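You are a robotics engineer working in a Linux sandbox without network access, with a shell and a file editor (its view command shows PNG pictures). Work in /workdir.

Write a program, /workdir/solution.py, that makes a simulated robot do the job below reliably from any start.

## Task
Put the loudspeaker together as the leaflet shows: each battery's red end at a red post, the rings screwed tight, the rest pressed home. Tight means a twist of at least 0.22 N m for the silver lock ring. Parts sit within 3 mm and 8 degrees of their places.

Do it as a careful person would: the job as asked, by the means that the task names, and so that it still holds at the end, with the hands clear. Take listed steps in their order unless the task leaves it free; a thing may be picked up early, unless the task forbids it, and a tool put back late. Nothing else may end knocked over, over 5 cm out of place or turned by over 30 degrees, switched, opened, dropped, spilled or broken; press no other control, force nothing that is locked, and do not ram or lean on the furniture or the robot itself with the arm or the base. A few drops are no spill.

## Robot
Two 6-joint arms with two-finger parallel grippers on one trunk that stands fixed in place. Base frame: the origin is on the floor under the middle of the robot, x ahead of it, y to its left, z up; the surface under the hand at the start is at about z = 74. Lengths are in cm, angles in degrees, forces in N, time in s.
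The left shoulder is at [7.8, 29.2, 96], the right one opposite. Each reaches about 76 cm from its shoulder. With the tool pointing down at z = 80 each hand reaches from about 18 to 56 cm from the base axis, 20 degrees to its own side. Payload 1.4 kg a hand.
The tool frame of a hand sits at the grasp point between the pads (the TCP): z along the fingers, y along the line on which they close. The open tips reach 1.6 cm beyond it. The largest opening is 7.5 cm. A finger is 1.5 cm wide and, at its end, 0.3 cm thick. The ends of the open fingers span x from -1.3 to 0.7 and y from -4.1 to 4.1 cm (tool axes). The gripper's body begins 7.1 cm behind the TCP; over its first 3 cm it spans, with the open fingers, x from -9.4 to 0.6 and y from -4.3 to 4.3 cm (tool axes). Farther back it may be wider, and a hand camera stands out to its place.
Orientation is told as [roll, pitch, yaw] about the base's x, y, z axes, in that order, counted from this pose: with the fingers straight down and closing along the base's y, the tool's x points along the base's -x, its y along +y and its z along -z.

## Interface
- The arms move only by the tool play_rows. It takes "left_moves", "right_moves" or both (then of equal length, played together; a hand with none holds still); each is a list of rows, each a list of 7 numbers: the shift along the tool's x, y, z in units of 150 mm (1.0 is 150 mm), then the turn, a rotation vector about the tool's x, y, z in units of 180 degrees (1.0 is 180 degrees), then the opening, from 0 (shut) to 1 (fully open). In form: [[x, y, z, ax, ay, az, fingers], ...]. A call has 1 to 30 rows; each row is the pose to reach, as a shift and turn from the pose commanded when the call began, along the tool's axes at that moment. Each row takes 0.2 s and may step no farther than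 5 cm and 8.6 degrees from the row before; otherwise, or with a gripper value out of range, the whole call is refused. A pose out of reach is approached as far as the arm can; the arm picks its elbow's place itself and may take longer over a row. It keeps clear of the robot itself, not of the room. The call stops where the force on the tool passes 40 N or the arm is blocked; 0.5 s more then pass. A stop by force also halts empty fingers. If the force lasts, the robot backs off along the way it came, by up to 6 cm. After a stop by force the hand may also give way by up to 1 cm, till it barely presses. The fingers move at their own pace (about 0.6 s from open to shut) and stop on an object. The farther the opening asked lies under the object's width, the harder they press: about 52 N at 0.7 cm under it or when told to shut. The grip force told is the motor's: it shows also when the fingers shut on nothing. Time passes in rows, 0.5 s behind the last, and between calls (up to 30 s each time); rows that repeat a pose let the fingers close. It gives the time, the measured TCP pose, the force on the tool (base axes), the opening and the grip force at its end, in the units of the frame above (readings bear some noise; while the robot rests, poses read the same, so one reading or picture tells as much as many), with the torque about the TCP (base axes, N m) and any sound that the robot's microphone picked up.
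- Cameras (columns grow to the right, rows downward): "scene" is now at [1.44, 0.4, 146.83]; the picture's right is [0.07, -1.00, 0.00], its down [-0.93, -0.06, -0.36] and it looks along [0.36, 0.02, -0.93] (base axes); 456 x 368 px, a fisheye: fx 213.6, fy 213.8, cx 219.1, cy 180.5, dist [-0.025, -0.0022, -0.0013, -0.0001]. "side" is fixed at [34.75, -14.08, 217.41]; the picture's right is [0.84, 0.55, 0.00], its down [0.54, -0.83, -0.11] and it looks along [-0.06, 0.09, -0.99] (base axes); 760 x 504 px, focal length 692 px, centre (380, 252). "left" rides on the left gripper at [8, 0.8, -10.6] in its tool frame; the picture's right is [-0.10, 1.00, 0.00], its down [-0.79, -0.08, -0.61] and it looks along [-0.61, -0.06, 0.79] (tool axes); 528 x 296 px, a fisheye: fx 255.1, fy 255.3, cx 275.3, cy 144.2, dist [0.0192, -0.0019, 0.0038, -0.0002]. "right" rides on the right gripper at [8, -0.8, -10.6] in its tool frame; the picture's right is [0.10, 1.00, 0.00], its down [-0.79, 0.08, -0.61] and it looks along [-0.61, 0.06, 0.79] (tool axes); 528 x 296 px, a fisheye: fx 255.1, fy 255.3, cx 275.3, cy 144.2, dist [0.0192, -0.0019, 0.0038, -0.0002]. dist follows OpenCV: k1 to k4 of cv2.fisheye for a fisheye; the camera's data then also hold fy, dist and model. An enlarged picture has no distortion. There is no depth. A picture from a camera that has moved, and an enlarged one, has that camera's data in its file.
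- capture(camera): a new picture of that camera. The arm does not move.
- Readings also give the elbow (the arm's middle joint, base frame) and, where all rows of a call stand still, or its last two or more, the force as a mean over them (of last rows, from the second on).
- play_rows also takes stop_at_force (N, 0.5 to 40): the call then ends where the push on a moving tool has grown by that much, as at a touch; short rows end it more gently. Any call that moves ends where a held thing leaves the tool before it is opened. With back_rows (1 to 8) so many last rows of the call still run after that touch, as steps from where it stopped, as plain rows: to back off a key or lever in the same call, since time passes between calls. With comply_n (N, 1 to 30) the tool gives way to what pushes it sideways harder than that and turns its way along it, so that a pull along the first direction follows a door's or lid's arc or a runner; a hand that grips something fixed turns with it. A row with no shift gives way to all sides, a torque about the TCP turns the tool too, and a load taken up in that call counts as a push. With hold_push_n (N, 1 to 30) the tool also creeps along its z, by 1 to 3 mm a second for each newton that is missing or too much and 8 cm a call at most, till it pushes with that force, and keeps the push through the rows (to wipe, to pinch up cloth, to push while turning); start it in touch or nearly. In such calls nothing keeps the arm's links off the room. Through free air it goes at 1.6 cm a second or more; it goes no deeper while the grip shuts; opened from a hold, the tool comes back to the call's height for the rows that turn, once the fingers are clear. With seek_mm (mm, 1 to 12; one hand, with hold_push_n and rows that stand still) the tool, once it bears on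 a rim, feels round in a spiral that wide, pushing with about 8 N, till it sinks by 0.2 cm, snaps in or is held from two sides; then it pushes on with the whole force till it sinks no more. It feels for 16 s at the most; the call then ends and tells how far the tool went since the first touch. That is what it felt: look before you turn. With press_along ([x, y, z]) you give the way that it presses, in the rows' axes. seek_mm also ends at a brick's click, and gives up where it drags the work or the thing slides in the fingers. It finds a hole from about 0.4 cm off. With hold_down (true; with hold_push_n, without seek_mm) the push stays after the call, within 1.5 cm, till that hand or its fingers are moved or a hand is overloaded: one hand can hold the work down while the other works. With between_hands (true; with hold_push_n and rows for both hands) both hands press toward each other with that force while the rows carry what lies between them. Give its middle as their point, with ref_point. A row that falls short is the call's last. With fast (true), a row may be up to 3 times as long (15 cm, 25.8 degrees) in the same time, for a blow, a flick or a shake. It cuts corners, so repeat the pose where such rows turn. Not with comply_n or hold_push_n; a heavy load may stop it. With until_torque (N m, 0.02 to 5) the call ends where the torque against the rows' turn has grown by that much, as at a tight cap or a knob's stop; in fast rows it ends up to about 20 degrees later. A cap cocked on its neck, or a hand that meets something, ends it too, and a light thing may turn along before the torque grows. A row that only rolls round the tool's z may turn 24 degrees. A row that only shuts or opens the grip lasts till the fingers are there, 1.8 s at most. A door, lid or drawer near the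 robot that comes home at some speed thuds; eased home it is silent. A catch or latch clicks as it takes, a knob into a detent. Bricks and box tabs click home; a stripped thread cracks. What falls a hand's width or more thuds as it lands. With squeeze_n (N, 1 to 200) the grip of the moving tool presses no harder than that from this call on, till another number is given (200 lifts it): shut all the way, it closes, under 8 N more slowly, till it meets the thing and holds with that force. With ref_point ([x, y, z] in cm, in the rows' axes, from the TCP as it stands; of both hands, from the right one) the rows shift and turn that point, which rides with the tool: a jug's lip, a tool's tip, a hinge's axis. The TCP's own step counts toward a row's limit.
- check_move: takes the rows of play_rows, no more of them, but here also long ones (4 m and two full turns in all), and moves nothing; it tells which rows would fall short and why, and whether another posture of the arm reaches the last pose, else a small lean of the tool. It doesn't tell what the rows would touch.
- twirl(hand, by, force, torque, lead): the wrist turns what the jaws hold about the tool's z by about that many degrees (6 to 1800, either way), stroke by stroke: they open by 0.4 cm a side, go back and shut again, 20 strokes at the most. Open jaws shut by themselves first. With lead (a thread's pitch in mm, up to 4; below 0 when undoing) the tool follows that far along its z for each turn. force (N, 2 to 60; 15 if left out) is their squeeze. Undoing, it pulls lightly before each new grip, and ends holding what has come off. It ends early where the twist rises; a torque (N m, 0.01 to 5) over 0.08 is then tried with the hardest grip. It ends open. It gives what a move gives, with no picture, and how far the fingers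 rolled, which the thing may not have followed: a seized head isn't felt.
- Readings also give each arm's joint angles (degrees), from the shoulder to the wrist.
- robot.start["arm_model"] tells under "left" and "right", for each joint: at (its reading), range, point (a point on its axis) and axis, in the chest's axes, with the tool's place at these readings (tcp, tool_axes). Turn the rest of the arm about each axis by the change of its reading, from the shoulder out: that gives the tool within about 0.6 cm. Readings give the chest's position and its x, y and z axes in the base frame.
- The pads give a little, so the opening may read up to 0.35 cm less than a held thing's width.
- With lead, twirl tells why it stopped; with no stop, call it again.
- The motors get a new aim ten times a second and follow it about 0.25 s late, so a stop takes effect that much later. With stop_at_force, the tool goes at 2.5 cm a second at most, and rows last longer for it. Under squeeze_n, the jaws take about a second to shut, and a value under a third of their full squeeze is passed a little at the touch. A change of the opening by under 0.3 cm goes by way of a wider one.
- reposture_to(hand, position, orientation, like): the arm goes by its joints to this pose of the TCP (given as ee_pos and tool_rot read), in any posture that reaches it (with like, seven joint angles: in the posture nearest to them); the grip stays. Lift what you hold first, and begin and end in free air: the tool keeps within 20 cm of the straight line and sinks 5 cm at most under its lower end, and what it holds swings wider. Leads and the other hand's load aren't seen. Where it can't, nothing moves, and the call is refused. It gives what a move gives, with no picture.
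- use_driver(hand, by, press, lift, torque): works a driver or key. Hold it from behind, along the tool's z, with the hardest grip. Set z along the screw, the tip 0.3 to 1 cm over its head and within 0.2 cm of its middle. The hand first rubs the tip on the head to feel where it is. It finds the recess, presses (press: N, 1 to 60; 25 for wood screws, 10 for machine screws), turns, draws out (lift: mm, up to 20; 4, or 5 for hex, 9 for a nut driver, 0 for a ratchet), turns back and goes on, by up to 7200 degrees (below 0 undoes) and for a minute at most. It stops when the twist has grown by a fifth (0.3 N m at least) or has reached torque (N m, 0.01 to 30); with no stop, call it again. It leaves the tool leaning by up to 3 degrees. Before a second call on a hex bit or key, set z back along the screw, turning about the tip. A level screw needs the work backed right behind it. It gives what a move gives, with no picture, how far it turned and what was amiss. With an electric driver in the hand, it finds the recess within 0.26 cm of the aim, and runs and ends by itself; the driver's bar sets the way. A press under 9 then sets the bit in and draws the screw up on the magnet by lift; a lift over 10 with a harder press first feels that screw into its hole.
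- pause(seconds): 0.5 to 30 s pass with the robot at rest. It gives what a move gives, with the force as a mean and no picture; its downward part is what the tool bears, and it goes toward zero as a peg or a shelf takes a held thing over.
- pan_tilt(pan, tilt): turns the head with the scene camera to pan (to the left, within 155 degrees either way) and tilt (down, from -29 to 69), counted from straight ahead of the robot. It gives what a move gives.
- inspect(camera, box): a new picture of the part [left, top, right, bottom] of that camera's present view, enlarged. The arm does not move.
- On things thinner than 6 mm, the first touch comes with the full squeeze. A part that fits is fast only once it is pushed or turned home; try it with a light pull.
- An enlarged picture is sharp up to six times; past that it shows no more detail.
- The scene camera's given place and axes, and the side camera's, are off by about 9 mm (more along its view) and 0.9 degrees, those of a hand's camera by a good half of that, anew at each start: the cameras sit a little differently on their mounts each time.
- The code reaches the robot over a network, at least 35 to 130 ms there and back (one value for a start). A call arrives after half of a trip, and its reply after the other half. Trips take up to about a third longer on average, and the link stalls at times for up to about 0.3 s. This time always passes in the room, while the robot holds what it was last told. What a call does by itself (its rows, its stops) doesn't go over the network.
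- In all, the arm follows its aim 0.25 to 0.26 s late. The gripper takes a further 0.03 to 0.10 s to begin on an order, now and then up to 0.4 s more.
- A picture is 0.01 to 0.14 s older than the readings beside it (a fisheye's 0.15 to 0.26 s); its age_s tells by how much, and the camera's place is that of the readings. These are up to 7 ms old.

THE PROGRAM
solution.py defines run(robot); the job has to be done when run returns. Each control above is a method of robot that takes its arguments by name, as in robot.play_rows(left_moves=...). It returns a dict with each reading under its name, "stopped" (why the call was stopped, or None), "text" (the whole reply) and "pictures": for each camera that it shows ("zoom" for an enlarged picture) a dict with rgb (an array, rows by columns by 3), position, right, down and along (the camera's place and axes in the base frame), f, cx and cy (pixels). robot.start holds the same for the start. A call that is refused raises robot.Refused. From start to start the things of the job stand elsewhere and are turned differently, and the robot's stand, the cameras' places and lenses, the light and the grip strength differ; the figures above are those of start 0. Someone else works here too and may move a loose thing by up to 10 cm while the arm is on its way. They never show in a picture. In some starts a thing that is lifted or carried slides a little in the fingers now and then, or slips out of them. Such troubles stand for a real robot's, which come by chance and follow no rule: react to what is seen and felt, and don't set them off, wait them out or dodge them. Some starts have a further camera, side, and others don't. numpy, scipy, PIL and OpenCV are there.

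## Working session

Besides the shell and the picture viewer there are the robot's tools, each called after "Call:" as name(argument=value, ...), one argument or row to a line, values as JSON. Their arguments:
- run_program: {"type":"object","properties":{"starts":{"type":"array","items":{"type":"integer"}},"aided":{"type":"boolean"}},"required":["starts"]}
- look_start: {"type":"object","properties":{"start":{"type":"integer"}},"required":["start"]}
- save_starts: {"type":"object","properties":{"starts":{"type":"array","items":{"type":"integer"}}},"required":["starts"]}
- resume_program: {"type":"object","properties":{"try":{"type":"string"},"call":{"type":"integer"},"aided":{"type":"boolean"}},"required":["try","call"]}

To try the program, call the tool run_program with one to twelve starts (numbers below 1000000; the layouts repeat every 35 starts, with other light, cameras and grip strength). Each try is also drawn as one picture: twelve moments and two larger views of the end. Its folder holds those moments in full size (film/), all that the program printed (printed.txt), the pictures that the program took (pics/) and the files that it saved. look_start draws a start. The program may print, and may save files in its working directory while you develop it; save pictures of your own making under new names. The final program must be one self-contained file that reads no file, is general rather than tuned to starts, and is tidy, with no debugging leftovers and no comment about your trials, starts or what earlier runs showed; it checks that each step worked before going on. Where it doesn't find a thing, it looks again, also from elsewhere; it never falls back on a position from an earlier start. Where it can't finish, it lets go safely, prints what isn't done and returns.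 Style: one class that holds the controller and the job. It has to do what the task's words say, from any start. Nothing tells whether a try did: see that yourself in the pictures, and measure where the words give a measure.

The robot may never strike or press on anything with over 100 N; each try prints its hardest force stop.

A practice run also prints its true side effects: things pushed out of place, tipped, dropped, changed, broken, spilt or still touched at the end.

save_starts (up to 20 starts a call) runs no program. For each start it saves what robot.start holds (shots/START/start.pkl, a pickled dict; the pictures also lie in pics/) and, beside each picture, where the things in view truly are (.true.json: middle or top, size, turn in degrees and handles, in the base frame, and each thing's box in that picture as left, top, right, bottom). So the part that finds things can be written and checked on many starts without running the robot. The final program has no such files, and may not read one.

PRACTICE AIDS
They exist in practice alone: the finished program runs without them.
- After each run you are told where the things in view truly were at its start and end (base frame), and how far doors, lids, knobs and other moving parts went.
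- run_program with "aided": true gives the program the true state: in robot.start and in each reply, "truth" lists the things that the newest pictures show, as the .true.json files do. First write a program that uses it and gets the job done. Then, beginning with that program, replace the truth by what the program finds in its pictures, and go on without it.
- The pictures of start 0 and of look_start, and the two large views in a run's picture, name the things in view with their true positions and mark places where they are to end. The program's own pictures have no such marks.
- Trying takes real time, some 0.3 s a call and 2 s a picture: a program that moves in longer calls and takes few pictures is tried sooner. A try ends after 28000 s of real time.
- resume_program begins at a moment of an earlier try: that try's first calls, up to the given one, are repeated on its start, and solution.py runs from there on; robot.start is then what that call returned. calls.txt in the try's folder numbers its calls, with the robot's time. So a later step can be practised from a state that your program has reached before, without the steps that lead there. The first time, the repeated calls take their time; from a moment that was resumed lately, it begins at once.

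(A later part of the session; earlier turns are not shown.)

View /workdir/v.png

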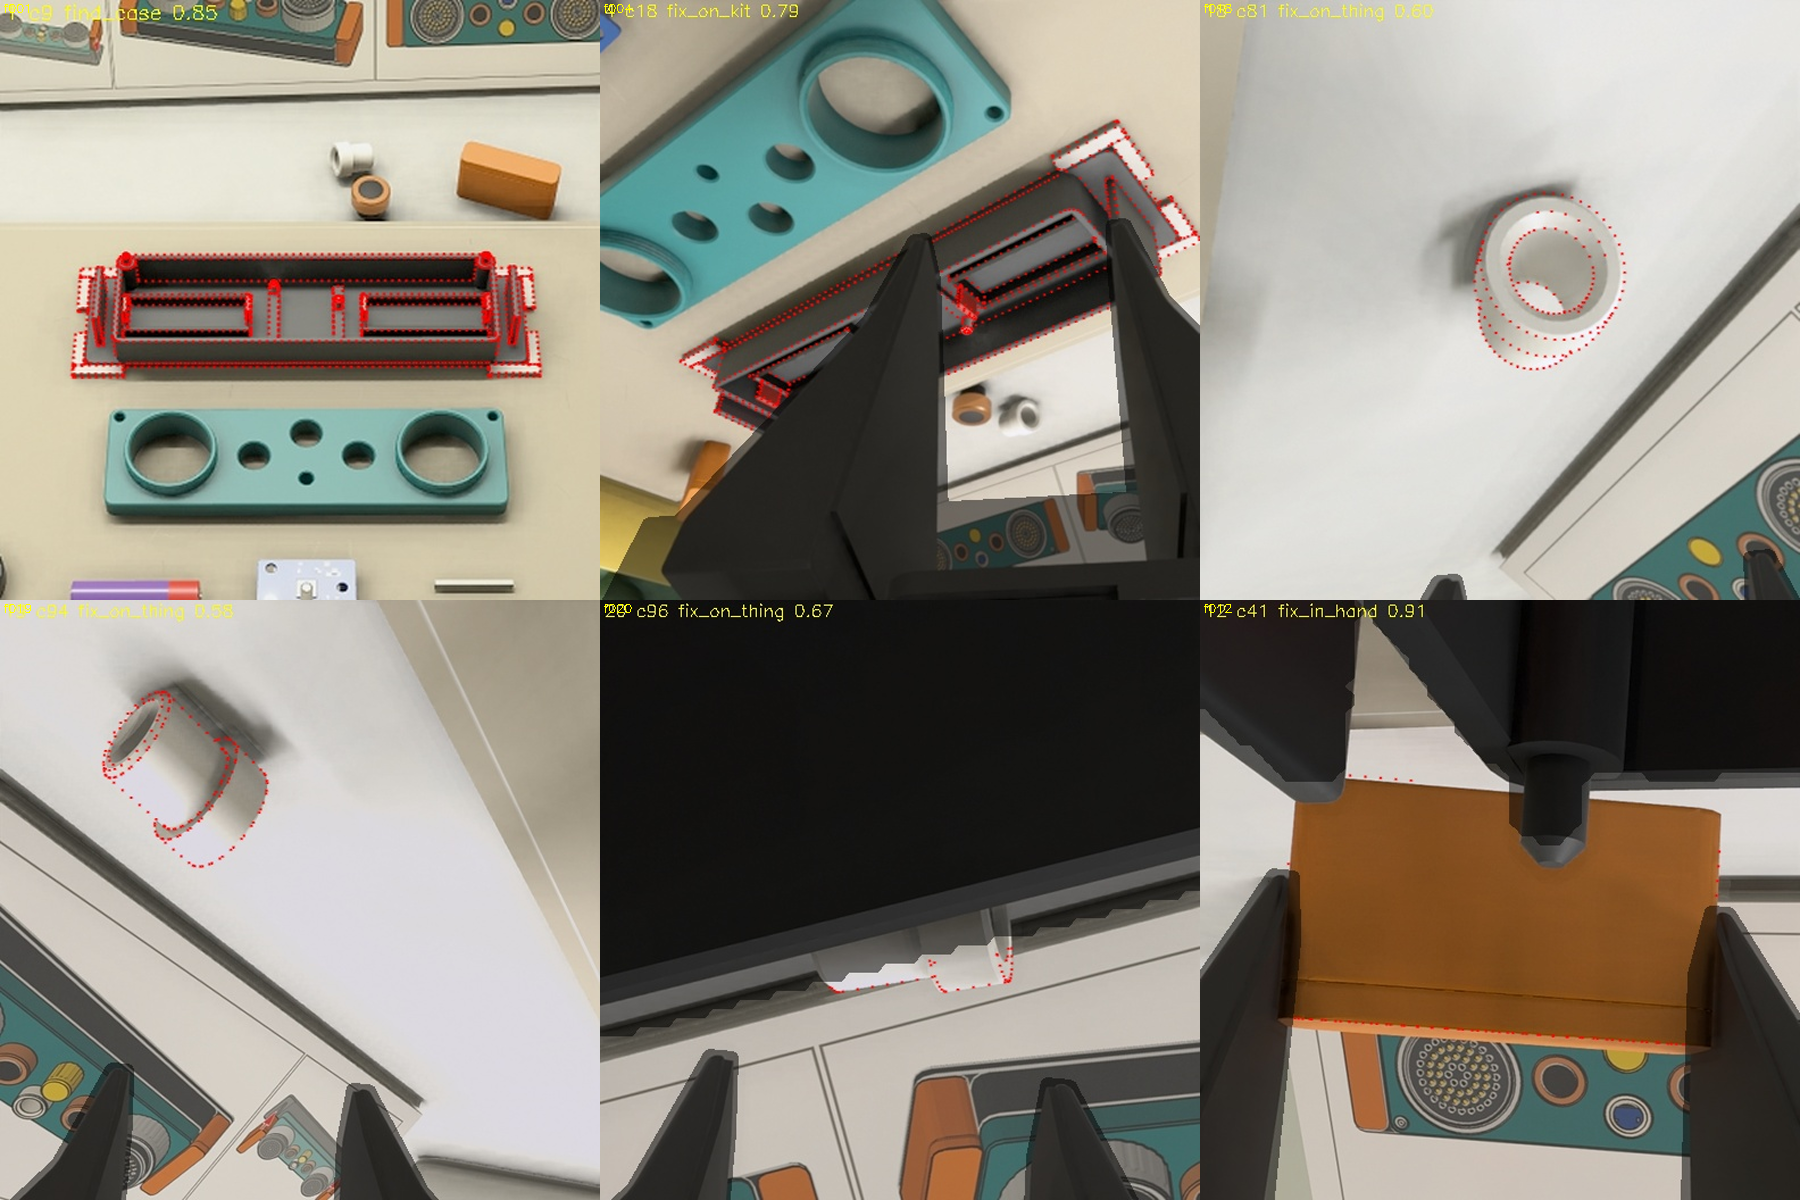

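```bash
cd /workdir; cat src/50_controller.py
```

```text
# ---------------------------------------------------------------- the controller and the job

ROW_UNITS = np.repeat([15, np.pi], 3)


class Setback(Exception):
    """A step did not work out; the job looks again and tries anew."""


class Misplaced(Setback):
    """A part has just been seen out of its seat."""


class Stopped(Setback):
    """The robot ended a move before its end."""


TROUBLES = Setback, ValueError  # the latter comes from a fit or a plan that has nothing to work on


def read_pose(reply, hand):
    pose = shift(reply[hand + '_ee_pos'])
    pose[:3, :3] = Rotation.from_euler('xyz', reply[hand + '_tool_rot'], degrees=True).as_matrix()
    return pose @ TOOL_DOWN


def new_arm(hand, start):
    pose, lens = read_pose(start, hand), start['pictures'][hand]
    return Record(name=hand, lens=lens, mount=inverse(pose) @ view_of(lens).pose, gains=np.ones(3, np.float32),
                  command=pose, unchecked=np.inf, joints=read_joints(start, hand), told=start[hand + '_joint angles'],
                  way=np.ones(6, int), extra_lead=np.zeros((2, 6)),
                  errors=np.zeros(len(ERROR_SPREAD)), doubt=np.diag(ERROR_SPREAD ** 2),
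                  opening=7.5, width=7.5, held=None, parked=False, mishaps=[])


def lead_of(arm, joints, way):
    """How far the command has to be ahead of joints that move in these directions."""
    return way * friction(joints) + arm.extra_lead[(way + 1) // 2, range(6)]


def learn_lead(arm, goal, moved):
    """Corrects the leads of the joints that moved by what they fell short of a goal."""
    arm.extra_lead[(arm.way + 1) // 2, range(6)] += moved * LEARNING * (goal - arm.joints).clip(-0.6, 0.6)
    arm.extra_lead = arm.extra_lead.clip(-1, 1)


def idle_aim(arm):
    """The command under which no joint strains against its friction."""
    return arm.joints + arm.extra_lead.mean(0)


def new_thing(kind, pose, spread=None):
    """A thing on the bench: loose with the covariance of its pose, or else seated.  `grip` is its pose in a hand."""
    return Record(kind=kind, pose=pose, spread=spread, seated=spread is None, grip=None, width=0.0)


class Assembler:
    def __init__(self, robot):
        self.robot = robot
        self.arms = [new_arm(hand, robot.start) for hand in SIDES]
        self.ground = np.full(MAP_SIZE, MAT, np.float32)
        self.maps = relief(self.ground, [])
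        self.head = self.case = None
        self.things, self.steps, self.doubted, self.twists = [], [], [], []
        self.handled, self.fastened, self.touched, self.clock = set(), False, False, 0.0

    # ------------------------------------------------------------ moving

    def note(self, reply):
        """Takes in the readings of a reply.  A snap tells that the part at hand is fast, a pop that it is loose again."""
        for arm in self.arms:
            joints = read_joints(reply, arm.name)
            travel, arm.joints = np.abs(joints - arm.joints).sum(), joints
            keep = np.ones(len(ERROR_SPREAD))
            keep[REMAINDER] = np.exp(-(travel / 50) ** 2 - 0.02 * min(travel, 1))
            arm.errors *= keep
            arm.doubt = arm.doubt * np.outer(keep, keep) + np.diag((1 - keep ** 2) * ERROR_SPREAD ** 2)
            arm.width, arm.told = reply[arm.name + '_width'], reply[arm.name + '_joint angles']
            if reply['stopped']:
                arm.command, arm.unchecked = read_pose(reply, arm.name), np.inf
        heard, self.clock = str(reply.get('heard') or ''), reply['t']
        if 'snap' in heard or 'pop' in heard:
            self.fastened = heard.rfind('snap') > heard.rfind('pop')
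        return reply

    def send(self, arm, commands, openings=None, **options):
        """Plays commanded poses, dividing long steps.  Tells whether they all ran."""
        steps, last = [], arm.command
        for pose, opening in zip(commands, openings or [arm.opening] * len(commands)):
            distance, degrees = apart(last, pose)
            count = int(max(distance / 4.8, degrees / 8.2)) + 1
            steps += [(between(last, pose, (k + 1) / count), opening) for k in range(count)]
            last = pose
        while steps:
            rows = []
            while steps and len(rows) < 30:
                row = untwist(inverse(arm.command) @ steps[0][0]) / ROW_UNITS
                if rows and (length(row[3:]) > 0.9 or length(row[3:] - rows[-1][3:6]) > 8.5 / 180):
                    break
                last, arm.opening = steps.pop(0)
                rows.append([*row.tolist(), min(max(float(arm.opening) / 7.5, 0.0), 1.0)])
            try:
                reply = self.robot.play_rows(**{arm.name + '_moves': rows}, **options)
            except self.robot.Refused:
                return False
            arm.command, arm.unchecked = last, arm.unchecked + 1
            self.note(reply)
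            if reply['stopped'] or 'out of reach' in reply['text']:
                arm.command, arm.unchecked = read_pose(reply, arm.name), np.inf
                return False
        return True

    def aim(self, arm, aims, openings=None, **options):
        """Commands joint angles, one set a row, short of the joints' stops and of the robot's platform."""
        commands = forward(arm.name, np.clip(aims, *JOINT_STOPS))
        commands[:, 0, 3] += (0.25 - body_clearances(arm.name, commands)[0]).clip(0, 2)
        if not self.send(arm, commands, openings, **options):
            raise Stopped('the arm was stopped')

    def drive(self, arm, path, rest=2, free=True, openings=None):
        """Takes the joints through readings, leading each by its friction, which it learns in free air."""
        aim, at, run = idle_aim(arm), arm.joints, np.zeros(6)
        aims = []
        for goal in path:
            moving = np.abs(goal - at) > 0.03
            way = np.where(moving, np.sign(goal - at), arm.way).astype(int)
            run = run * (way == arm.way) + moving * np.abs(goal - at)
            arm.way, at = way, np.where(moving, goal, at)
            aim = np.where(moving, at + lead_of(arm, at, way), aim)
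            aims.append(aim)
        arm.parked = False
        self.aim(arm, aims + aims[-1:] * rest, openings and openings + openings[-1:] * rest)
        if free:
            learn_lead(arm, at, run > 0.8 * RUN_UP)

    def follow(self, arm, path, rest=2, free=True, openings=None):
        """Takes the true tool through poses."""
        self.drive(arm, [read_joints_for(arm, pose) for pose in path], rest, free, openings)

    def line(self, arm, goal, speed):
        """Poses from the tool's present one straight to `goal`, at so many cm a second."""
        start = true_tool(arm)
        distance, degrees = apart(start, goal)
        count = int(max(distance, degrees / 4) / (0.2 * speed)) + 1
        return [between(start, goal, (k + 1) / count) for k in range(count)]

    def stroke(self, arm, step):
        """Turns some joints by small angles.  They back off first, since a joint at rest sticks."""
        moving, goal = step != 0, arm.joints + step
        effects = joint_effects(arm, true_tool(arm)[:3, 3])
        arm.way = np.where(moving & (np.abs(effects[2]) > 0.03), -np.sign(effects[2]), arm.way).astype(int)
        aim = np.where(moving, goal + lead_of(arm, goal, arm.way), idle_aim(arm))
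        back = aim - moving * arm.way * (1.3 * (2 * friction(goal) + RUN_UP) + (step * arm.way).clip(0) / 2)
        self.aim(arm, [back, aim, aim])
        learn_lead(arm, goal, moving)

    def settle(self, arm, goal, across, upward, degrees=1.5, point=(0, 0, 1.5), tries=6):
        """Brings a point of the tool to rest at its place in `goal`, within the given tolerances.

        Sideways the aim is the arc on which the shoulder alone would lower the point.
        """
        if apart(true_tool(arm), goal)[0] > 0.9 or apart(true_tool(arm), goal)[1] > 3.5:
            self.follow(arm, self.line(arm, goal, 3.0))
        for attempt in range(tries + 1):
            tool = true_tool(arm)
            effects = joint_effects(arm, apply(tool, point))
            scale = np.diag(1 / np.r_[across, across, upward, np.radians(np.broadcast_to(degrees, 3))])
            scale[:2, 2] = -effects[:2, 1] / effects[2, 1] / across
            miss, effects = scale @ motion_between(point, tool, goal), scale @ effects
            worst = max(length(miss[:2]), abs(miss[2]), length(miss[3:]))
            if worst < 1 + attempt / 10 or attempt == tries:
                return attempt
            self.stroke(arm, fewest_joints(effects, miss))

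    def lower(self, arm, depth):
        """Lets the tool down by the shoulder alone, so that the other joints keep their aim."""
        step = -np.eye(6)[1] * depth / joint_effects(arm, true_tool(arm)[:3, 3])[2, 1]
        self.drive(arm, [arm.joints + step * share for share in (0.4, 0.7, 1)], rest=1, free=False)

    def bear(self, arm, goal, point, force, depth=0.0, sways=((0, 0, 0),) * 3):
        """Pushes a point of the tool down its line in `goal`: by `depth`, and by winding up the soft joints.

        Each sway is a row with a sideways force and a torque about the vertical added.  A hard push is
        partly unwound at its end, lest the arm count as blocked.
        Gives the height of the point over its place in `goal`.
        """
        height = (apply(true_tool(arm), point) - apply(goal, point))[2]
        pose = shift(0, 0, height - depth) @ goal
        step, effects = read_joints_for(arm, pose) - arm.joints, joint_effects(arm, apply(pose, point))
        back, forth = (lead_of(arm, arm.joints, np.full(6, way)) for way in (-1, 1))
        pushes = np.array([step + wind_up(effects, (x, y, -force), torque) for x, y, torque in sways])
        pushes += (forth - back) / 2 * np.tanh(2 * pushes / friction(arm.joints))
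        share = min(1.0, MOST_WOUND / (np.degrees(length(effects[3:] @ pushes[-1])) + 1e-6))
        if share < 1:
            pushes = np.vstack([pushes, np.outer((1, 1, share, share), pushes[-1])])
        aims = idle_aim(arm) + pushes
        self.aim(arm, [(solve_joints(arm.name, arm.command) + aims[0]) / 2, *aims[1:]])
        return (apply(true_tool(arm), point) - apply(goal, point))[2] + GIVE * force * share

    def ease(self, arm, force=0.0):
        """Takes the push off the tool where it stands, all but `force`."""
        aim = idle_aim(arm) + wind_up(joint_effects(arm, true_tool(arm)[:3, 3]), -force * Z)
        command = forward(arm.name, aim.clip(*JOINT_STOPS))
        self.send(arm, [between(arm.command, command, share) for share in (0.35, 0.7, 1, 1)])

    def raised(self, arm, pose, lift):
        """A pose so much higher: drawn in as far as the arm needs for that, or out till its load clears the platform."""
        inward = unit((pose[:3, 3] - [6, 30 * SIDES[arm.name], 0]) * [-1, -1, 0])
        for pull in np.arange(0, 15, 0.5):
            higher = shift(lift * Z + pull * inward) @ pose
            if true_joints_for(arm, higher)[2] - max(arm.errors[2], 0) > JOINT_LOW[2] + 4:
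                break
        nearest = apply(higher @ arm.held.grip, shape_of(arm.held.kind).specks).min(0) if arm.held else higher[:3, 3]
        return shift(np.clip(PLATFORM_FRONT + 0.8 - nearest[0], 0, 3) * (nearest[2] < PLATFORM_TOP + 2) * X) @ higher

    def travel(self, arm, goal, opening=None):
        """Takes the hand, and what it holds, over everything in the way to a pose.

        The jaws go to a new opening only once the hand has risen clear.
        """
        self.renew_command(arm)
        start, end = true_joints(arm), true_joints_for(arm, goal)
        shares = np.linspace(0, 1, int(np.abs(end - start).max() / 4.5) + 2)
        poses = shift(arm.errors[BASE]) @ forward(arm.name, start + np.outer(shares, end - start))
        points = np.vstack(hand_points(arm, 0.0, round(max(arm.width, opening or 0), 0)))
        if arm.held:
            points = np.vstack([points, apply(arm.held.grip, shape_of(arm.held.kind).specks)])
        needed = poses[:, 2, 3] - gaps(self.maps[-1], poses, points)
        needed = ndimage.maximum_filter1d(needed, 3)
        needed = np.minimum(np.maximum.accumulate(needed), np.maximum.accumulate(needed[::-1])[::-1])
        path = [self.raised(arm, pose, max(0, height - pose[2, 3])) for pose, height in zip(poses, needed)]
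        rise = self.line(arm, path[0], 10) + path[:1] if needed[0] > poses[0, 2, 3] + 0.3 else []
        count = int(apart(path[-1], goal)[0] / 1.5) + 1
        sink = [between(path[-1], goal, k / count) for k in range(count + 1)]
        arm.extra_lead *= np.exp(-np.abs(end - start).sum() / 150)
        onward = path[1:] + sink
        openings = [arm.opening] * len(rise) + [arm.opening if opening is None else opening] * len(onward)
        self.follow(arm, rise + onward, openings=openings)

    def renew_command(self, arm):
        """Sets the commanded pose outright after a stop or many calls, since rows only add to it."""
        if arm.unchecked > 12:
            angles = Rotation.from_matrix((arm.command @ TOOL_DOWN)[:3, :3]).as_euler('xyz', degrees=True)
            try:
                reply = self.robot.reposture_to(hand=arm.name, position=arm.command[:3, 3].tolist(),
                                                orientation=angles.tolist(), like=list(arm.told))
            except self.robot.Refused:
                return
            arm.unchecked = 0
            self.note(reply)

    def set_jaws(self, arm, *openings, **options):
        for _ in range(3):
            if self.send(arm, [arm.command] * (len(openings) + 1), [*openings, openings[-1]], **options):
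                return

    def park(self, arm):
        if not arm.parked:
            side = SIDES[arm.name]
            self.travel(arm, shift(23, 42 * side, 97) @ tool_attitude(30 * side, 0))
            arm.parked = True

    def engage(self, arm):
        """Clears the table of the other arm."""
        for other in self.arms:
            if other is not arm:
                self.park(other)

    def withdraw(self, arm, distance):
        """Takes the hand straight away from what it touched."""
        tool = true_tool(arm)
        goal = self.raised(arm, shift(distance * way_out(tool)) @ tool, 0)
        self.follow(arm, self.line(arm, goal, 4.0), rest=1)

    def remap(self, without=None):
        """Makes the height maps anew.  Round a thing that is left out, the ground counts as no lower than its foot."""
        ground = self.ground.copy()
        if without and without.grip is None and not without.seated:
            row, column = map(int, cells_of(middle_of(without)))
            near = ground[max(row - 40, 0):row + 40, max(column - 40, 0):column + 40]
            np.maximum(near, min(apply(without.pose, shape_of(without.kind).points)[:, 2].min(), MAT), near)
        self.maps = relief(ground, [t for t in self.things if t is not without and t.grip is None])

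    # ------------------------------------------------------------ looking with the hands

    def hand_view(self, arm, point, radius, subject=None):
        """An enlarged picture round a point, in the tool's frame.

        The gripper and the platform are masked, and so is whatever stands before the thing that is its subject.
        """
        local = apply(inverse(true_tool(arm) @ arm.mount), point)
        box = zoom_box(arm.lens, local, np.arctan(radius / length(local)), 88)
        view = seen_from(view_of(self.robot.inspect(camera=arm.name, box=box)['pictures']['zoom']), arm.mount)
        view.image *= arm.gains
        screens = [thing for thing in self.things if subject and thing is not subject and thing.grip is None]
        depth = length(local) - (0.8 * shape_of(subject.kind).radius if subject else 0)
        view.usable -= covered(seen_from(view, true_tool(arm) @ arm.mount), screens, depth)
        mask_convex(view, gripper_pieces(arm.width), 3)
        return view

    def calibrate_mount(self, arm, opening):
        """Finds where the camera sits on the hand from the outline of the fingers."""
        self.set_jaws(arm, opening)
        view = self.hand_view(arm, true_tool(arm)[:3, 3], 4.8)
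        view.usable[:] = 1
        edges = finger_edges(arm.width)
        guesses = [shift(unit(arm.mount[:3, 3]) * d) for d in np.arange(-2, 2.1, 0.5)]
        fits = [fit_pose(view, lambda eye: edges, guess, covariance(0.6, 0.5), 0.2, prior=np.eye(4))
                for guess in search_pose(view, lambda eye: edges, guesses, (0, 0, 0), 4, 1.5, 0.05)[:3]]
        fit = max(fits, key=lambda fit: fit.merit)
        if fit.support > 0.75:
            arm.mount = inverse(fit.pose) @ arm.mount
        return fit.support > 0.75

    def hand_spread(self, arm, point):
        effects = error_effects(arm, point)
        return effects @ arm.doubt @ effects.T + covariance(0.03, 0.1)

    def absorb(self, arm, fit, expected, pivot, spread):
        """Shares what a fit differs from the expected pose between the arm's errors and the thing's pose."""
        point = apply(expected, pivot)
        effects, total = error_effects(arm, point), self.hand_spread(arm, point) + spread
        relative = inverse(true_tool(arm)) @ fit.pose
        gain = arm.doubt @ effects.T
        arm.errors = arm.errors - gain @ np.linalg.solve(total, motion_between(pivot, expected, fit.pose))
        arm.doubt = arm.doubt - gain @ fit.information @ np.linalg.inv(np.eye(6) + total @ fit.information) @ gain.T
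        if not spread.any():
            arm.errors[REMAINDER] += motion_between((0, 0, 0), true_tool(arm), expected @ inverse(relative))
        return true_tool(arm) @ relative

    def fix_on_kit(self, arm, view, point):
        """Corrects the hand's pose by where the picture shows the case and what is seated in it."""
        view = seen_from(view, view.pose)
        if arm.held:
            mask_convex(view, [apply(arm.held.grip, shape_of(arm.held.kind).specks)], 4)
        view.pose = true_tool(arm) @ arm.mount
        eye, into = view.pose[:3, 3], inverse(self.case.pose)
        bodies, screens = ([(shape_of(t.kind), into @ t.pose) for t in self.things
                            if t.grip is None and t.seated == seated] for seated in (True, False))
        edges_at, pivot = edge_source(bodies, screens), apply(into, point)
        spread = self.hand_spread(arm, point)
        doubt = np.sqrt(np.trace(spread[:3, :3]))
        fit = fit_pose(view, edges_at, self.case.pose, spread, min(0.1 + doubt, 0.4), pivot)
        if fit.support < 0.78 or doubt > 0.5:
            guesses = [shift(point + unit(eye - point) * d) @ turn(eye - point, a) @ shift(-point) @ self.case.pose
                       for a in np.array([0, -1, 1, -2, 2]) * min(2 * doubt, 3) for d in np.array([0, -1, 1]) * min(doubt, 1.2)]
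            starts = search_pose(view, edges_at, guesses, pivot, 13, min(1 + 2 * doubt, 5), 0.15)[:3]
            fit = max(fit, best_fit(view, edges_at, [fit.pose, *starts], spread, 0.3, pivot, self.case.pose),
                      key=lambda fit: fit.merit)
        if fit.support < 0.58:
            return False
        self.absorb(arm, fit, self.case.pose, pivot, np.zeros((6, 6)))
        return True

    def locate_hand(self, arm, view, point):
        if not self.fix_on_kit(arm, view, point):
            raise Setback('the case is not recognised')

    def calibrate(self, arm):
        """Learns an arm's errors from a few looks at the case."""
        if not any(self.calibrate_mount(arm, opening) for opening in (4.0, 2.5, 5.5)):
            print(f'The {arm.name} fingers are not recognised; trusting the place given for the camera.')
        middle, side = self.case.pose[:3, 3], SIDES[arm.name]
        for ahead, aside, yaw, tilt in (-6, 3, 10, 35), (-9, 12, -30, 15), (-7, 8, -70, 30):
            self.travel(arm, self.raised(arm, shift(middle + [ahead, aside * side, 12]) @ tool_attitude(yaw * side, tilt), 0))
            view = self.hand_view(arm, middle, 13)
            if self.fix_on_kit(arm, view, middle):
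                arm.gains = arm.gains * balance(seen_from(view, true_tool(arm) @ arm.mount), self.case.pose) ** 0.7
        self.park(arm)

    def fit_in_hand(self, arm, view, search):
        thing, shape = arm.held, shape_of(arm.held.kind)
        edges_at = part_edges(thing.kind, true_tool(arm) @ thing.grip, self.seated(), AIR)
        pivot, spread = apply(inverse(thing.grip), Z), covariance((0.15, 0.08, 0.15), (2, 4, 3))
        fit = fit_pose(view, edges_at, thing.grip, spread, 0.15, pivot)
        if search and fit.support < 0.75:
            guesses = [thing.grip] + [shift(Z) @ turn(axis, degrees) @ shift(-Z) @ thing.grip
                                      for axis, steps in ((Y, (8, 16, 26, 38)), (Z, (8, 16, 26)), (X, (10, 20)))
                                      for step in steps for degrees in (-step, step)]
            starts = search_pose(view, edges_at, guesses, pivot, min(shape.radius, 7), 1.0, 0.06)[:3]
            fit = best_fit(view, edges_at, [fit.pose, *starts], spread * 4, 0.15, pivot, thing.grip, 0.75)
        return fit

    def fix_in_hand(self, arm):
        """Measures how the held part sits in the fingers."""
        thing, shape = arm.held, shape_of(arm.held.kind)
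        if arm.width < thing.width - 0.6:
            raise Setback(f'the {thing.kind} is not in the hand')
        view = self.hand_view(arm, apply(true_tool(arm) @ thing.grip, shape.middle), shape.radius + 0.6, thing)
        fit = self.fit_in_hand(arm, view, True)
        if hardly_seen(thing.kind, fit):
            return
        if fit.support < 0.42:
            raise Setback(f'the {thing.kind} does not sit in the fingers as it should')
        thing.grip = fit.pose

    def fix_on_thing(self, arm, thing, anew=False, least=0.42):
        """Measures where a loose part lies before the hand; `anew` also tries the other ways it might lie."""
        kind, shape, point = thing.kind, shape_of(thing.kind), middle_of(thing)
        doubt = min(np.sqrt(np.trace((self.hand_spread(arm, point) + thing.spread)[:3, :3])), 1.2)
        view = self.hand_view(arm, point, shape.radius + 1 + 2 * doubt, thing)
        view.pose = true_tool(arm) @ arm.mount
        others, sight, heights = self.seated(), unit(point - view.pose[:3, 3]), self.resting_heights()

        def refined(starts, prior, spread):
            total = self.hand_spread(arm, point) + spread
            fit = best_fit(view, part_edges(kind, starts[0], others), starts, total, 0.2, shape.middle, prior, 0.75)
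            fit.merit, fit.prior, fit.spread = fit.merit - oddness(kind, fit.pose), prior, spread
            return judged(view, kind, fit)

        def rival(fit, poses, count, margin, spread=None):
            """The fit, or a clearly better one from other attitudes."""
            for pose in likely_poses(view, kind, poses, 1 + 2 * doubt, others, count):
                prior = grounded(kind, shift(point - apply(pose, shape.middle)) @ pose, heights)
                other = refined([pose], prior, lying_spread(kind, prior, heights, 0.6) if spread is None else spread)
                fit = other if other.merit > fit.merit + margin else fit
            return fit

        def turned(fit):
            return refined([turned_over(kind, fit.pose)], turned_over(kind, fit.prior), fit.spread + covariance(0.1, 3))

        masked = 1 - sample(view.usable, project(view, apply(thing.pose, shape.specks))[None], 0).clip(0).mean()
        starts, glimpse = [thing.pose], not anew and max(masked, hidden_share(thing, others, view.pose[:3, 3])) > 0.5
        if anew or (doubt > 0.3 and not glimpse):
            poses = [shift(sight * doubt * step) @ thing.pose for step in (0, -0.6, 0.6, -1.3, 1.3)]
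            starts += likely_poses(view, kind, poses, 1 + 2 * doubt, others, 1)
        fit = refined(starts, thing.pose, thing.spread)
        if fit.merit < (0.85 if anew else 0.45) and not glimpse:
            centre = apply(fit.pose, shape.middle) if fit.merit > 0.4 else point
            fit = rival(fit, [shift(centre) @ pose for pose in resting_poses(kind)], 3, 0.03 if anew else 0.1)
            uneven = may_lean(kind, fit.prior, heights)
            if fit.merit < (0.85 if uneven else 0.45):
                poses = leanings(kind, fit.pose, min(18, 60 / shape.radius))
                fit = rival(fit, poses, 2, 0.03 if uneven else 0.12, covariance(0.6, 12))
        if kind == 'bumper':
            fit = turned(fit) if bumper_reversed(view, fit.pose) else fit
        elif anew and len(PARTS[kind].rests) > 2:
            other = turned(fit)
            if evidence(view, kind, other.pose, others) > evidence(view, kind, fit.pose, others) + 0.2 + 0.02 * fit.length:
                fit = other
        if hardly_seen(kind, fit) or (glimpse and fit.support < 0.55):
            if anew:
                raise Setback(f'the {kind} is hidden from the hand')
            return
        if (fit.merit if anew else fit.support) < least:
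            self.doubted.append((kind, point))
            raise Setback(f'the {kind} is not where it was')
        thing.pose = self.absorb(arm, fit, fit.prior, shape.middle, fit.spread)
        thing.spread = np.linalg.inv(np.linalg.inv(fit.spread) + fit.information) + covariance((0.05, 0.05, 0.03), 0.5)
```

```bash
cd /workdir; sed -n 38,56p runs/024_start71/log.txt | cut -c1-330; sed -n 590,606p runs/024_start71/log.txt | cut -c1-260
```

```text
[78 163s] fix_on_thing #17 sup 0.88 m 0.88/8 tweeter change [-0.46 -0.19 -0.25 -0.4 -0.86 0.39] tilt 1 T-
[78 163s] put_down done at [-19. 24.2 -0.] tilt 0 lean 47 roll -0 yaw 40
[81 177s] fix_on_thing #18 sup 0.60 m 0.60/37 X
[81 177s] pick X
[81 177s] PRINT Setback: the tube is not where it was.
[88 188s] search_bench missing ['tube'] 
[88 188s] search_bench missing ['tube'] 
[90 221s] survey tube [array([10.8, -1.6, -0.2])] cpu 36
[94 236s] fix_on_thing #19 sup 0.58 m 0.58/16 tube change [0.18 -1.95 0.5 -32. -9.27 -33.03] tilt 83 T-
[96 242s] fix_on_thing #20 sup 0.67 m 0.67/7 tube change [0.1 0.06 0.04 -0.38 0.25 0.5] tilt 82 T-
[96 242s] settle 0 err [-0.26 -0.06 -0.01 -0.98 0.41 0.06]
[103 253s] settle 6 err [0.45 0.02 2.08 1.52 -2.15 0.56]
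[105 258s] pick X
[105 258s] PRINT Setback: the grip on the tube missed.
[109 263s] renew_command right after 14 moved [0.02 0.11 -0.19 0.48 0. -0.]
[114 268s] search_bench missing [] 
[114 268s] survey tube [array([1.4, -11.5, 1.3])] cpu 10
[114 268s] ===== STEP 0 battery real 562 cpu 100
[114 268s] choose left cost 11.6 w 1.8 final from [-17.8 8.5 1.] tilt 92 pick lean 10 roll 0 yaw -89 place lean 12 roll 10 yaw -90 cpu 1
[963 1697s] ===== STEP 12 tube real 4607 cpu 282
[963 1697s] choose right cost 19.0 w 2.0 final from [1.4 -11.5 1.3] tilt 80 pick lean -25 roll 10 yaw -87 place lean 54 roll 0 yaw 0 cpu 0
[967 1712s] fix_on_thing #258 sup 0.74 m 0.74/56 tube change [0.1 0.25 0.02 -0.77 4.66 0.96] tilt 85 T-
[967 1712s] pick None
[967 1712s] choose right cost 32.4 w 2.0 STOPOVER from [1.6 -11.4 1.4] tilt 85 pick lean 48 roll -10 yaw 91 place lean -36 roll 0 yaw 140 cpu 23
[970 1748s] fix_on_thing #259 sup 0.20 m 0.20/11 X
[970 1748s] pick X
[970 1748s] PRINT Setback: the tube is not where it was.
[978 1758s] search_bench missing [] 
[978 1758s] survey tube [array([12.4, -2.8, -0.2])] cpu 12
[978 1758s] choose left cost 27.6 w 2.0 STOPOVER ROUGH from [12.4 -2.8 -0.2] tilt 82 pick lean 52 roll 20 yaw -73 place False cpu 1
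[980 1777s] fix_on_thing #260 sup 0.64 m 0.64/36 X
[980 1777s] pick X
[980 1777s] PRINT Setback: the tube is not where it was.
[988 1788s] search_bench missing [] 
[988 1788s] survey tube [array([4.4, -9.2, 0.9])] cpu 12
[988 1788s] choose X
```

```bash
cd /workdir; cat src/40_survey.py
```

```text
# ---------------------------------------------------------------- recognising parts

HUES = {TEAL: (185, 22, 0.22), BLUE: (227, 16, 0.1), PURPLE: (265, 18, 0.22), RED: (2, 12, 0.38),
        ORANGE: (25, 11, 0.3), YELLOW: (48, 11, 0.42)}
CLEAREST_FIRST = 'baffle', 'battery', 'bumper', 'board', 'grille', 'woofer', 'ring', 'knob', 'tweeter', 'tube'
FLAT_KINDS = 'ring', 'grille'
PLATFORM = box_corners((5, PLATFORM_FRONT + 0.3), (-46, 46), [PLATFORM_TOP])
STEP = 0.25
PLAN_GRID = np.stack(np.meshgrid(np.arange(12, 88, STEP), np.arange(-62, 62, STEP), [MAT + 0.4], indexing='ij'), -1)[:, :, 0]


def balance(view, case):
    """The gains that give the mat round the case its usual colour in a view."""
    spots = [(x, y, 0) for x in range(-14, 7) for y in range(-20, 21) if abs(x) > 4 or abs(y) > 13]
    pixels = project(view, apply(case, spots))[None]
    colours = sample(view.image, pixels)[sample(view.usable, pixels, 0) > 0.99]
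    level = np.median(colours / colours.sum(1, keepdims=True), 0) * np.percentile(colours.sum(1), 70)
    return (PALETTE[GROUND] / level).astype(np.float32)


def platform_in(view):
    """The outline of the robot's platform, drawn back to where a picture shows its dark front edge."""
    poses = [shift(-back, 0, 0) @ turn(Z, yaw) for back in np.arange(0, 2.5, 0.1) for yaw in np.arange(-0.9, 1, 0.3)]
    edge, grey = np.linspace(*PLATFORM[2:], 80)[18:-18], view.image.mean(2)
    edges = np.array([apply(pose, edge) for pose in poses])
    steps = sample(grey, project(view, edges + 0.2 * X)) - sample(grey, project(view, edges - 0.2 * X))
    return apply(poses[steps.mean(1).argmax()], PLATFORM)


def colour_maps(image, with_glare=True):
    """For each colour of the palette, where a balanced picture shows it."""
    hue, saturation, value = cv2.split(cv2.cvtColor(image, cv2.COLOR_RGB2HSV))
    maps = np.zeros((len(PALETTE),) + hue.shape, np.float32)
    for colour, (middle, half, least) in HUES.items():
        maps[colour] = (np.abs(wrap(hue - middle)) < half) & (saturation > least)
    glare = ((value - 225) / 25).clip(0, 0.7) * (saturation < 0.3)
    plain = 1 - maps.max(0) * (value > 50) * (saturation > 0.33)
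    maps = np.maximum(maps, glare * with_glare)
    maps[DARK] = ((140 - value) / 40).clip(0, 1) * plain - (1 - plain) * (value > 110)
    maps[LIGHT], maps[METAL] = plain * (value / 80).clip(0, 1), plain
    return maps


def slide_colours(patch, maps, shape, pose, margin):
    """The share of a model's picture that has the right colour, for every shift of it."""
    half = shape.radius * patch.f / length(apply(pose, shape.middle) - patch.pose[:3, 3])
    steps = np.linspace(-half, half, 26)
    pixels = np.stack(np.meshgrid(steps, steps), -1).reshape(-1, 2) + project(patch, apply(pose, shape.middle))
    into = inverse(pose)
    colours = cast(shape, apply(into, patch.pose[:3, 3]), sight_lines(patch, pixels) @ into[:3, :3].T)
    pixels, colours = pixels[colours != AIR], colours[colours != AIR]
    weights = np.where(colours == METAL, 0.3, 1) / np.sqrt(np.bincount(colours)[colours])
    return slide(maps, colours, pixels, weights / weights.sum(), margin)


def resting_poses(kind, step=None):
    """The ways in which a part can lie on a flat top, with its middle at the origin."""
    spec, shape = PARTS[kind], shape_of(kind)
    lies = [turn(X, tilt) for tilt in spec.rests] + [turn(Y, 90)] * (len(spec.spins) == 2)
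    return [turn(Z, bearing) @ lie @ shift(-shape.middle) for lie in lies
            for bearing in range(0, 360 if abs(lie[2, 2]) < 0.99 else 360 // len(spec.spins),
                                 step or min(15, int(45 / shape.radius)))]


def nearest_rest(kind, pose):
    """The resting pose that is turned least from a pose."""
    return min(resting_poses(kind, 5), key=lambda rest: deviation(kind, rest, pose)[2])


def tilted(kind, pose, axis, degrees):
    return motion_about(apply(pose, shape_of(kind).middle), np.r_[0, 0, 0, unit(axis) * np.radians(degrees)]) @ pose


def leanings(kind, pose, degrees):
    return [tilted(kind, pose, turn(Z, bearing)[:3, 0], degrees) for bearing in range(0, 360, 90)]


def turned_over(kind, pose):
    return tilted(kind, pose, pose[:3, 0], 180)


def grounded(kind, pose, heights, direction=-Z):
    """The pose moved along a direction as far as the part can go without sinking into a height map."""
    poses = np.array([shift(direction * distance) @ pose for distance in np.arange(7, -9, -0.04)])
    points = shape_of(kind).points
    return poses[(gaps(heights, poses, points[::len(points) // 600 + 1]) > -0.02).argmax()]


def on_even_ground(kind, pose, heights):
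    specks = apply(pose, shape_of(kind).specks)
    return np.ptp(heights[cells_of(specks[:, None] + 0.7 * np.array([X, -X, Y, -Y]))]) < 0.3


def may_lean(kind, pose, heights):
    """A part may lean where the ground is uneven, unless it is small and stands on an end."""
    return not on_even_ground(kind, pose, heights) and (shape_of(kind).radius > 2.1 or abs(pose[2, 2]) < 0.8)


def lying_spread(kind, pose, heights, doubt):
    """The covariance of a resting part's pose: even ground fixes its height and its tilt."""
    tilt = 8 if may_lean(kind, pose, heights) else 1.5
    return covariance((doubt, doubt, 0.04) if on_even_ground(kind, pose, heights) else max(doubt, 0.5), (tilt, tilt, 5))


def part_edges(kind, pose, others, backdrop=GROUND):
    """The edge source of a part at about this pose among other things."""
    shape, middle = shape_of(kind), apply(pose, shape_of(kind).middle)
    screens = [(shape_of(t.kind), inverse(pose) @ t.pose) for t in others
               if length(middle_of(t) - middle) < shape_of(t.kind).radius + shape.radius + 1]
    return edge_source([(shape, np.eye(4))], screens, backdrop)


def barred(things, origins, directions):
    """Which rays meet one of the things."""
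    met = np.zeros(len(directions), bool)
    for thing in things:
        into = inverse(thing.pose)
        met |= cast(shape_of(thing.kind), apply(into, origins), directions @ into[:3, :3].T) != AIR
    return met


def hidden_share(thing, others, eye):
    points = apply(thing.pose, shape_of(thing.kind).specks)
    return barred(others, points, unit(eye - points)).mean()


def covered(view, things, depth):
    """Where in a view the robot's platform stands in the way, or one of the things nearer than `depth`."""
    rows, columns = view.usable.shape
    grid = np.stack(np.meshgrid(np.arange(4, columns, 8), np.arange(4, rows, 8)), -1)
    eye, lines = view.pose[:3, 3], sight_lines(view, grid.reshape(-1, 2))
    distance = (PLATFORM_TOP - eye[2]) / np.minimum(lines[:, 2], -1e-3)
    hidden = (distance > 0) & (eye[0] + distance * lines[:, 0] < PLATFORM_FRONT + 0.3)
    hidden |= barred(things, eye + depth * lines, -lines)
    hidden = ndimage.binary_dilation(hidden.reshape(grid.shape[:2]))
    return cv2.resize(hidden.astype(np.float32), (columns, rows))


def hole_evidence(view, pose):
    """What speaks for a knob's pose in that the end that faces the camera shows a hole, or none."""
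    eye = apply(inverse(pose), view.pose[:3, 3])
    end, outward = (1.5 * Z, 1) if eye[2] > 0.75 else (0 * Z, -1)
    circle = np.array([turn(Z, bearing)[:3, 0] for bearing in ALL_ROUND])
    pixels = project(view, apply(pose, end + np.multiply.outer((0.2, 0.58), circle)))
    if unit(eye - end)[2] * outward < 0.2 or sample(view.usable, pixels, 0).min() < 0.99:
        return 0.0
    inner, outer = np.percentile(sample(view.image.mean(2), pixels), 30, axis=1)
    return outward * np.clip(60 * (inner / outer - 0.88), -5, 5)


def evidence(view, kind, pose, others):
    """The length of edge that speaks for a pose at close sight, less what speaks against it."""
    fit = fit_pose(view, part_edges(kind, pose, others), pose, covariance(0.05, 0.5), 0.05, shape_of(kind).middle)
    return (fit.support - 0.25) * fit.length - 6 * oddness(kind, pose) + (hole_evidence(view, pose) if kind == 'knob' else 0)


def bumper_reversed(view, pose):
    """Tells whether a bumper's slot, and the seam near its closed end, show it to lie the other way round."""
    eye = apply(inverse(pose), view.pose[:3, 3])
    end = 3.2 * (eye[2] > 1.6)

    def colours(points, first, last):
        pixels = project(view, apply(pose, np.linspace(points + first * X, points + last * X, 40, axis=1)))
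        seen = sample(view.usable, pixels, 0)[..., None] > 0.99
        return np.where(seen, sample(contrast_image(view, 0.75), pixels), np.nan).mean(1)

    def seam(height):
        grey = colours(np.outer(height + np.arange(-0.27, 0.28, 0.02), Z) + 0.8 * np.sign(eye[1]) * Y, -2.2, 2.2).mean(1)
        return (np.minimum(grey[:-10], grey[10:]) - grey[5:-5]).max().clip(0, 0.12)

    across = np.outer(np.arange(-0.4, 0.41, 0.04), Y) + end * Z
    middle, rims = colours(across, -1.5, 1.5), [colours(across, 2.1 * side, 2.5 * side) for side in (1, -1)]
    slot = np.linalg.norm(middle - np.array(rims), axis=2).min(0).max()
    by_slot = np.clip((slot - 0.35) / 0.1, -2, 4) * (1 if end else -1) * (abs(unit(eye - end * Z)[2]) > 0.25)
    by_seam = (seam(0.5) - seam(2.7)) / 0.04 * (abs(unit(eye)[1]) > 0.2)
    return np.nansum([by_slot, by_seam]) > 1


def hardly_seen(kind, fit):
    return fit.length < 1.8 * shape_of(kind).radius


def judged(view, kind, fit):
    """A fit whose merit also counts the share of the right colours and how much of the part is in sight."""
    shape = shape_of(kind)
    patch = look_at(view, apply(fit.pose, shape.middle), shape.radius + 0.3, shape.radius / 30)
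    maps = np.where(patch.usable > 0.99, colour_maps(patch.image), 0.5)
    fit.colour = float(slide_colours(patch, maps, shape, fit.pose, 0)[0, 0])
    fit.merit += 0.5 * (fit.colour - 1) - 0.3 * max(0.0, 0.6 - fit.share)
    fit.merit -= 0.3 * max(0.0, 1 - fit.length / min(5 * shape.radius, 15))
    return fit


def likely_poses(view, kind, poses, doubt, others, count):
    """The few unlike poses that match a picture best, each swung about the camera by up to `doubt` cm."""
    shape, eye = shape_of(kind), view.pose[:3, 3]
    step = 0.06 + shape.radius / 80
    patch = look_at(view, apply(poses[0], shape.middle), shape.radius + doubt + 1, step)
    edges, margin = edge_maps(patch), int(doubt / step)
    colours = np.where(patch.usable > 0.99, colour_maps(patch.image), np.float32(0.3))
    found = []
    for pose in poses:
        scores = slide_edges(patch, edges, moved_edges(part_edges(kind, pose, others), pose, eye), margin)
        scores += 0.3 * slide_colours(patch, colours, shape, pose, margin)
        row, column = np.unravel_index(scores.argmax(), scores.shape)
        line = sight_lines(patch, patch.centre + [column - margin, row - margin])
        found.append((scores.max(), shift(eye) @ swing(patch.pose[:3, 2], line) @ shift(-eye) @ pose))
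    kept = []
    for _, pose in sorted(found, key=lambda item: -item[0]):
        new_rest = all(abs(pose[2, 2] - other[2, 2]) > 0.2 for other in kept)
        if new_rest or (len(kept) < count and all(apart(pose, other)[1] > 25 for other in kept)):
            kept.append(pose)
    return kept


def oddness(kind, pose):
    """What it counts against a pose that the part is not in its usual attitude."""
    degrees = abs(angle(pose[:3, 2], Z) - PARTS[kind].rests[0])
    return 0.05 * round(degrees / 100 + 0.1) + 0.15 * (kind in FLAT_KINDS and 40 < degrees < 140)


def recognise(view, kind, point, doubt, heights, others):
    """The best fit of a part that rests somewhere near a point."""
    shape, sight = shape_of(kind), unit(point - view.pose[:3, 3])

    def refined(pose, tilt, enough=0.0):
        pose, spread = grounded(kind, pose, heights, sight), covariance(0.4, (tilt, tilt, 8))
        fit = best_fit(view, part_edges(kind, pose, others), [pose], spread, 0.25, shape.middle, pose, enough)
        fit.pose, fit.tilt = grounded(kind, fit.pose, heights, sight), tilt
        fit.merit -= oddness(kind, fit.pose)
        return judged(view, kind, fit)

    poses = [shift(point) @ pose for pose in resting_poses(kind)]
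    fits = [refined(pose, 1.5) for pose in likely_poses(view, kind, poses, doubt, others, 3)]
    for fit in sorted(fits, key=lambda fit: -fit.merit)[:2]:
        if fit.merit > 0.25 and may_lean(kind, fit.pose, heights):
            leaning = likely_poses(view, kind, leanings(kind, fit.pose, min(20, 70 / shape.radius)), 0.6, others, 2)
            fits += [refined(pose, 10) for pose in [fit.pose, *leaning]]
    fits += [refined(fit.pose, fit.tilt, 0.85) for fit in sorted(fits, key=lambda fit: -fit.merit)[:2] if fit.merit > 0.45]
    return max(fits, key=lambda fit: fit.merit)


def inset(view, point):
    """How far a point lies inside a picture, in pixels."""
    pixel = project(view, point)
    return np.minimum(pixel, np.array(view.usable.shape[::-1]) - pixel).min(-1)


def plan_view(views):
    """The bench as seen from straight above, and where it is in view."""
    image, best = np.zeros(PLAN_GRID.shape, np.float32), np.zeros(PLAN_GRID.shape[:2])
    for view in views:
        pixels = project(view, PLAN_GRID)
        merit = inset(view, PLAN_GRID) * (sample(view.usable, pixels, 0) > 0.99)
        image[merit > best] = sample(cv2.GaussianBlur(view.image, (0, 0), 0.8), pixels)[merit > best]
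        best = np.maximum(best, merit)
    return image, best > 0


def peaks(values, radius, count):
    """The points of the plan view at which values form the clearest spots of about this radius."""
    sigma = 0.6 * radius / STEP
    xx, yy, xy = (ndimage.gaussian_filter(values.astype(np.float32), sigma, order) for order in ((2, 0), (0, 2), (1, 1)))
    spots = -(xx + yy) / 2 - 0.9 * np.hypot((xx - yy) / 2, xy)
    tops = np.argwhere((spots == ndimage.maximum_filter(spots, int(3 * sigma))) & (spots > 0.03 * spots.max()))
    return [PLAN_GRID[tuple(top)] for top in tops[np.argsort(-spots[tuple(tops.T)])][:count]]


def likely_places(views, kind, allowed):
    """Where the part's colours show, or for a colourless part, where there are curved edges.

    The clearest place along the platform's edge is among the first, since only a sliver of a part may show there.
    """
    image, seen = plan_view(views)
    marks, radius = PARTS[kind].marks, shape_of(kind).radius
    if marks:
        raw = sum(colour_maps(image, False)[mark].clip(0) * (0.3 if mark == DARK else 1) for mark in marks)
        values = ndimage.median_filter(raw, min(9, int(0.55 * radius / STEP)))
    else:
        raw = values = np.sqrt(cv2.cornerMinEigenVal(contrast_scale(image).mean(2), 5).clip(0))
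        seen = ndimage.binary_erosion(seen, iterations=4)
    places = peaks(values * seen * allowed, 0.7 * radius, 10)
    slivers = peaks(raw * seen * allowed * (PLAN_GRID[..., 0] < PLATFORM_FRONT + 3.3), 0.5 * radius, 1)
    return places[:3] + [place - 0.4 * radius * X for place in slivers] + places[3:]


def leaflet_foot(views, case):
    """The frame, x pointing away, of the dark line on which the leaflet leans behind the case."""
    grey = contrast_scale(plan_view(views)[0]).mean(2)
    ridge = np.minimum(np.roll(grey, 3, 0), np.roll(grey, -3, 0)) - grey
    yaws = np.arange(-15, 15.1, 0.5)
    lines = [case @ shift(x, 0, 0) @ turn(Z, yaw) for x in np.arange(10, 26, STEP) for yaw in yaws]

    def darkness(lines, spots):
        points = np.array([apply(line, np.outer(spots, Y)) for line in lines])
        return sample(ridge, ((points - PLAN_GRID[0, 0]) / STEP)[..., 1::-1])

    strength = np.percentile(darkness(lines, np.arange(-12, 12.1)), 35, axis=1)
    near = (strength >= 0.6 * strength.max()).argmax()
    line = lines[near + strength[near:near + 3 * len(yaws)].argmax()]
    lines = [line @ shift(0, y, 0) for y in range(-14, 15)]
    return lines[darkness(lines, np.arange(-LEAFLET, LEAFLET)).clip(0, strength.max()).mean(1).argmax()]


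def ground_map(case, leaflet):
    """Heights of the table and of what is fixed round the jig: mat, part stands, trays and leaflet."""
    cells = np.stack(np.meshgrid(*map(np.arange, MAP_SIZE), indexing='ij'), -1)
    points = np.dstack([(cells + 0.5) * CELL + MAP_CORNER, np.zeros(MAP_SIZE)])
    x, y, _ = np.moveaxis(apply(inverse(case), points), -1, 0)
    ground = np.full(MAP_SIZE, TABLE, np.float32)
    for (near, far), (inner, outer), top in FIXTURES:
        ground[(x > near) & (x < far) & (np.abs(y) >= inner) & (np.abs(y) < outer)] = MAT + top
    behind, aside, _ = np.moveaxis(apply(inverse(leaflet), points), -1, 0)
    return np.maximum(ground, (TABLE + (3 * behind + 1).clip(0, 30)) * (np.abs(aside) < LEAFLET + 1.5)).astype(np.float32)
```

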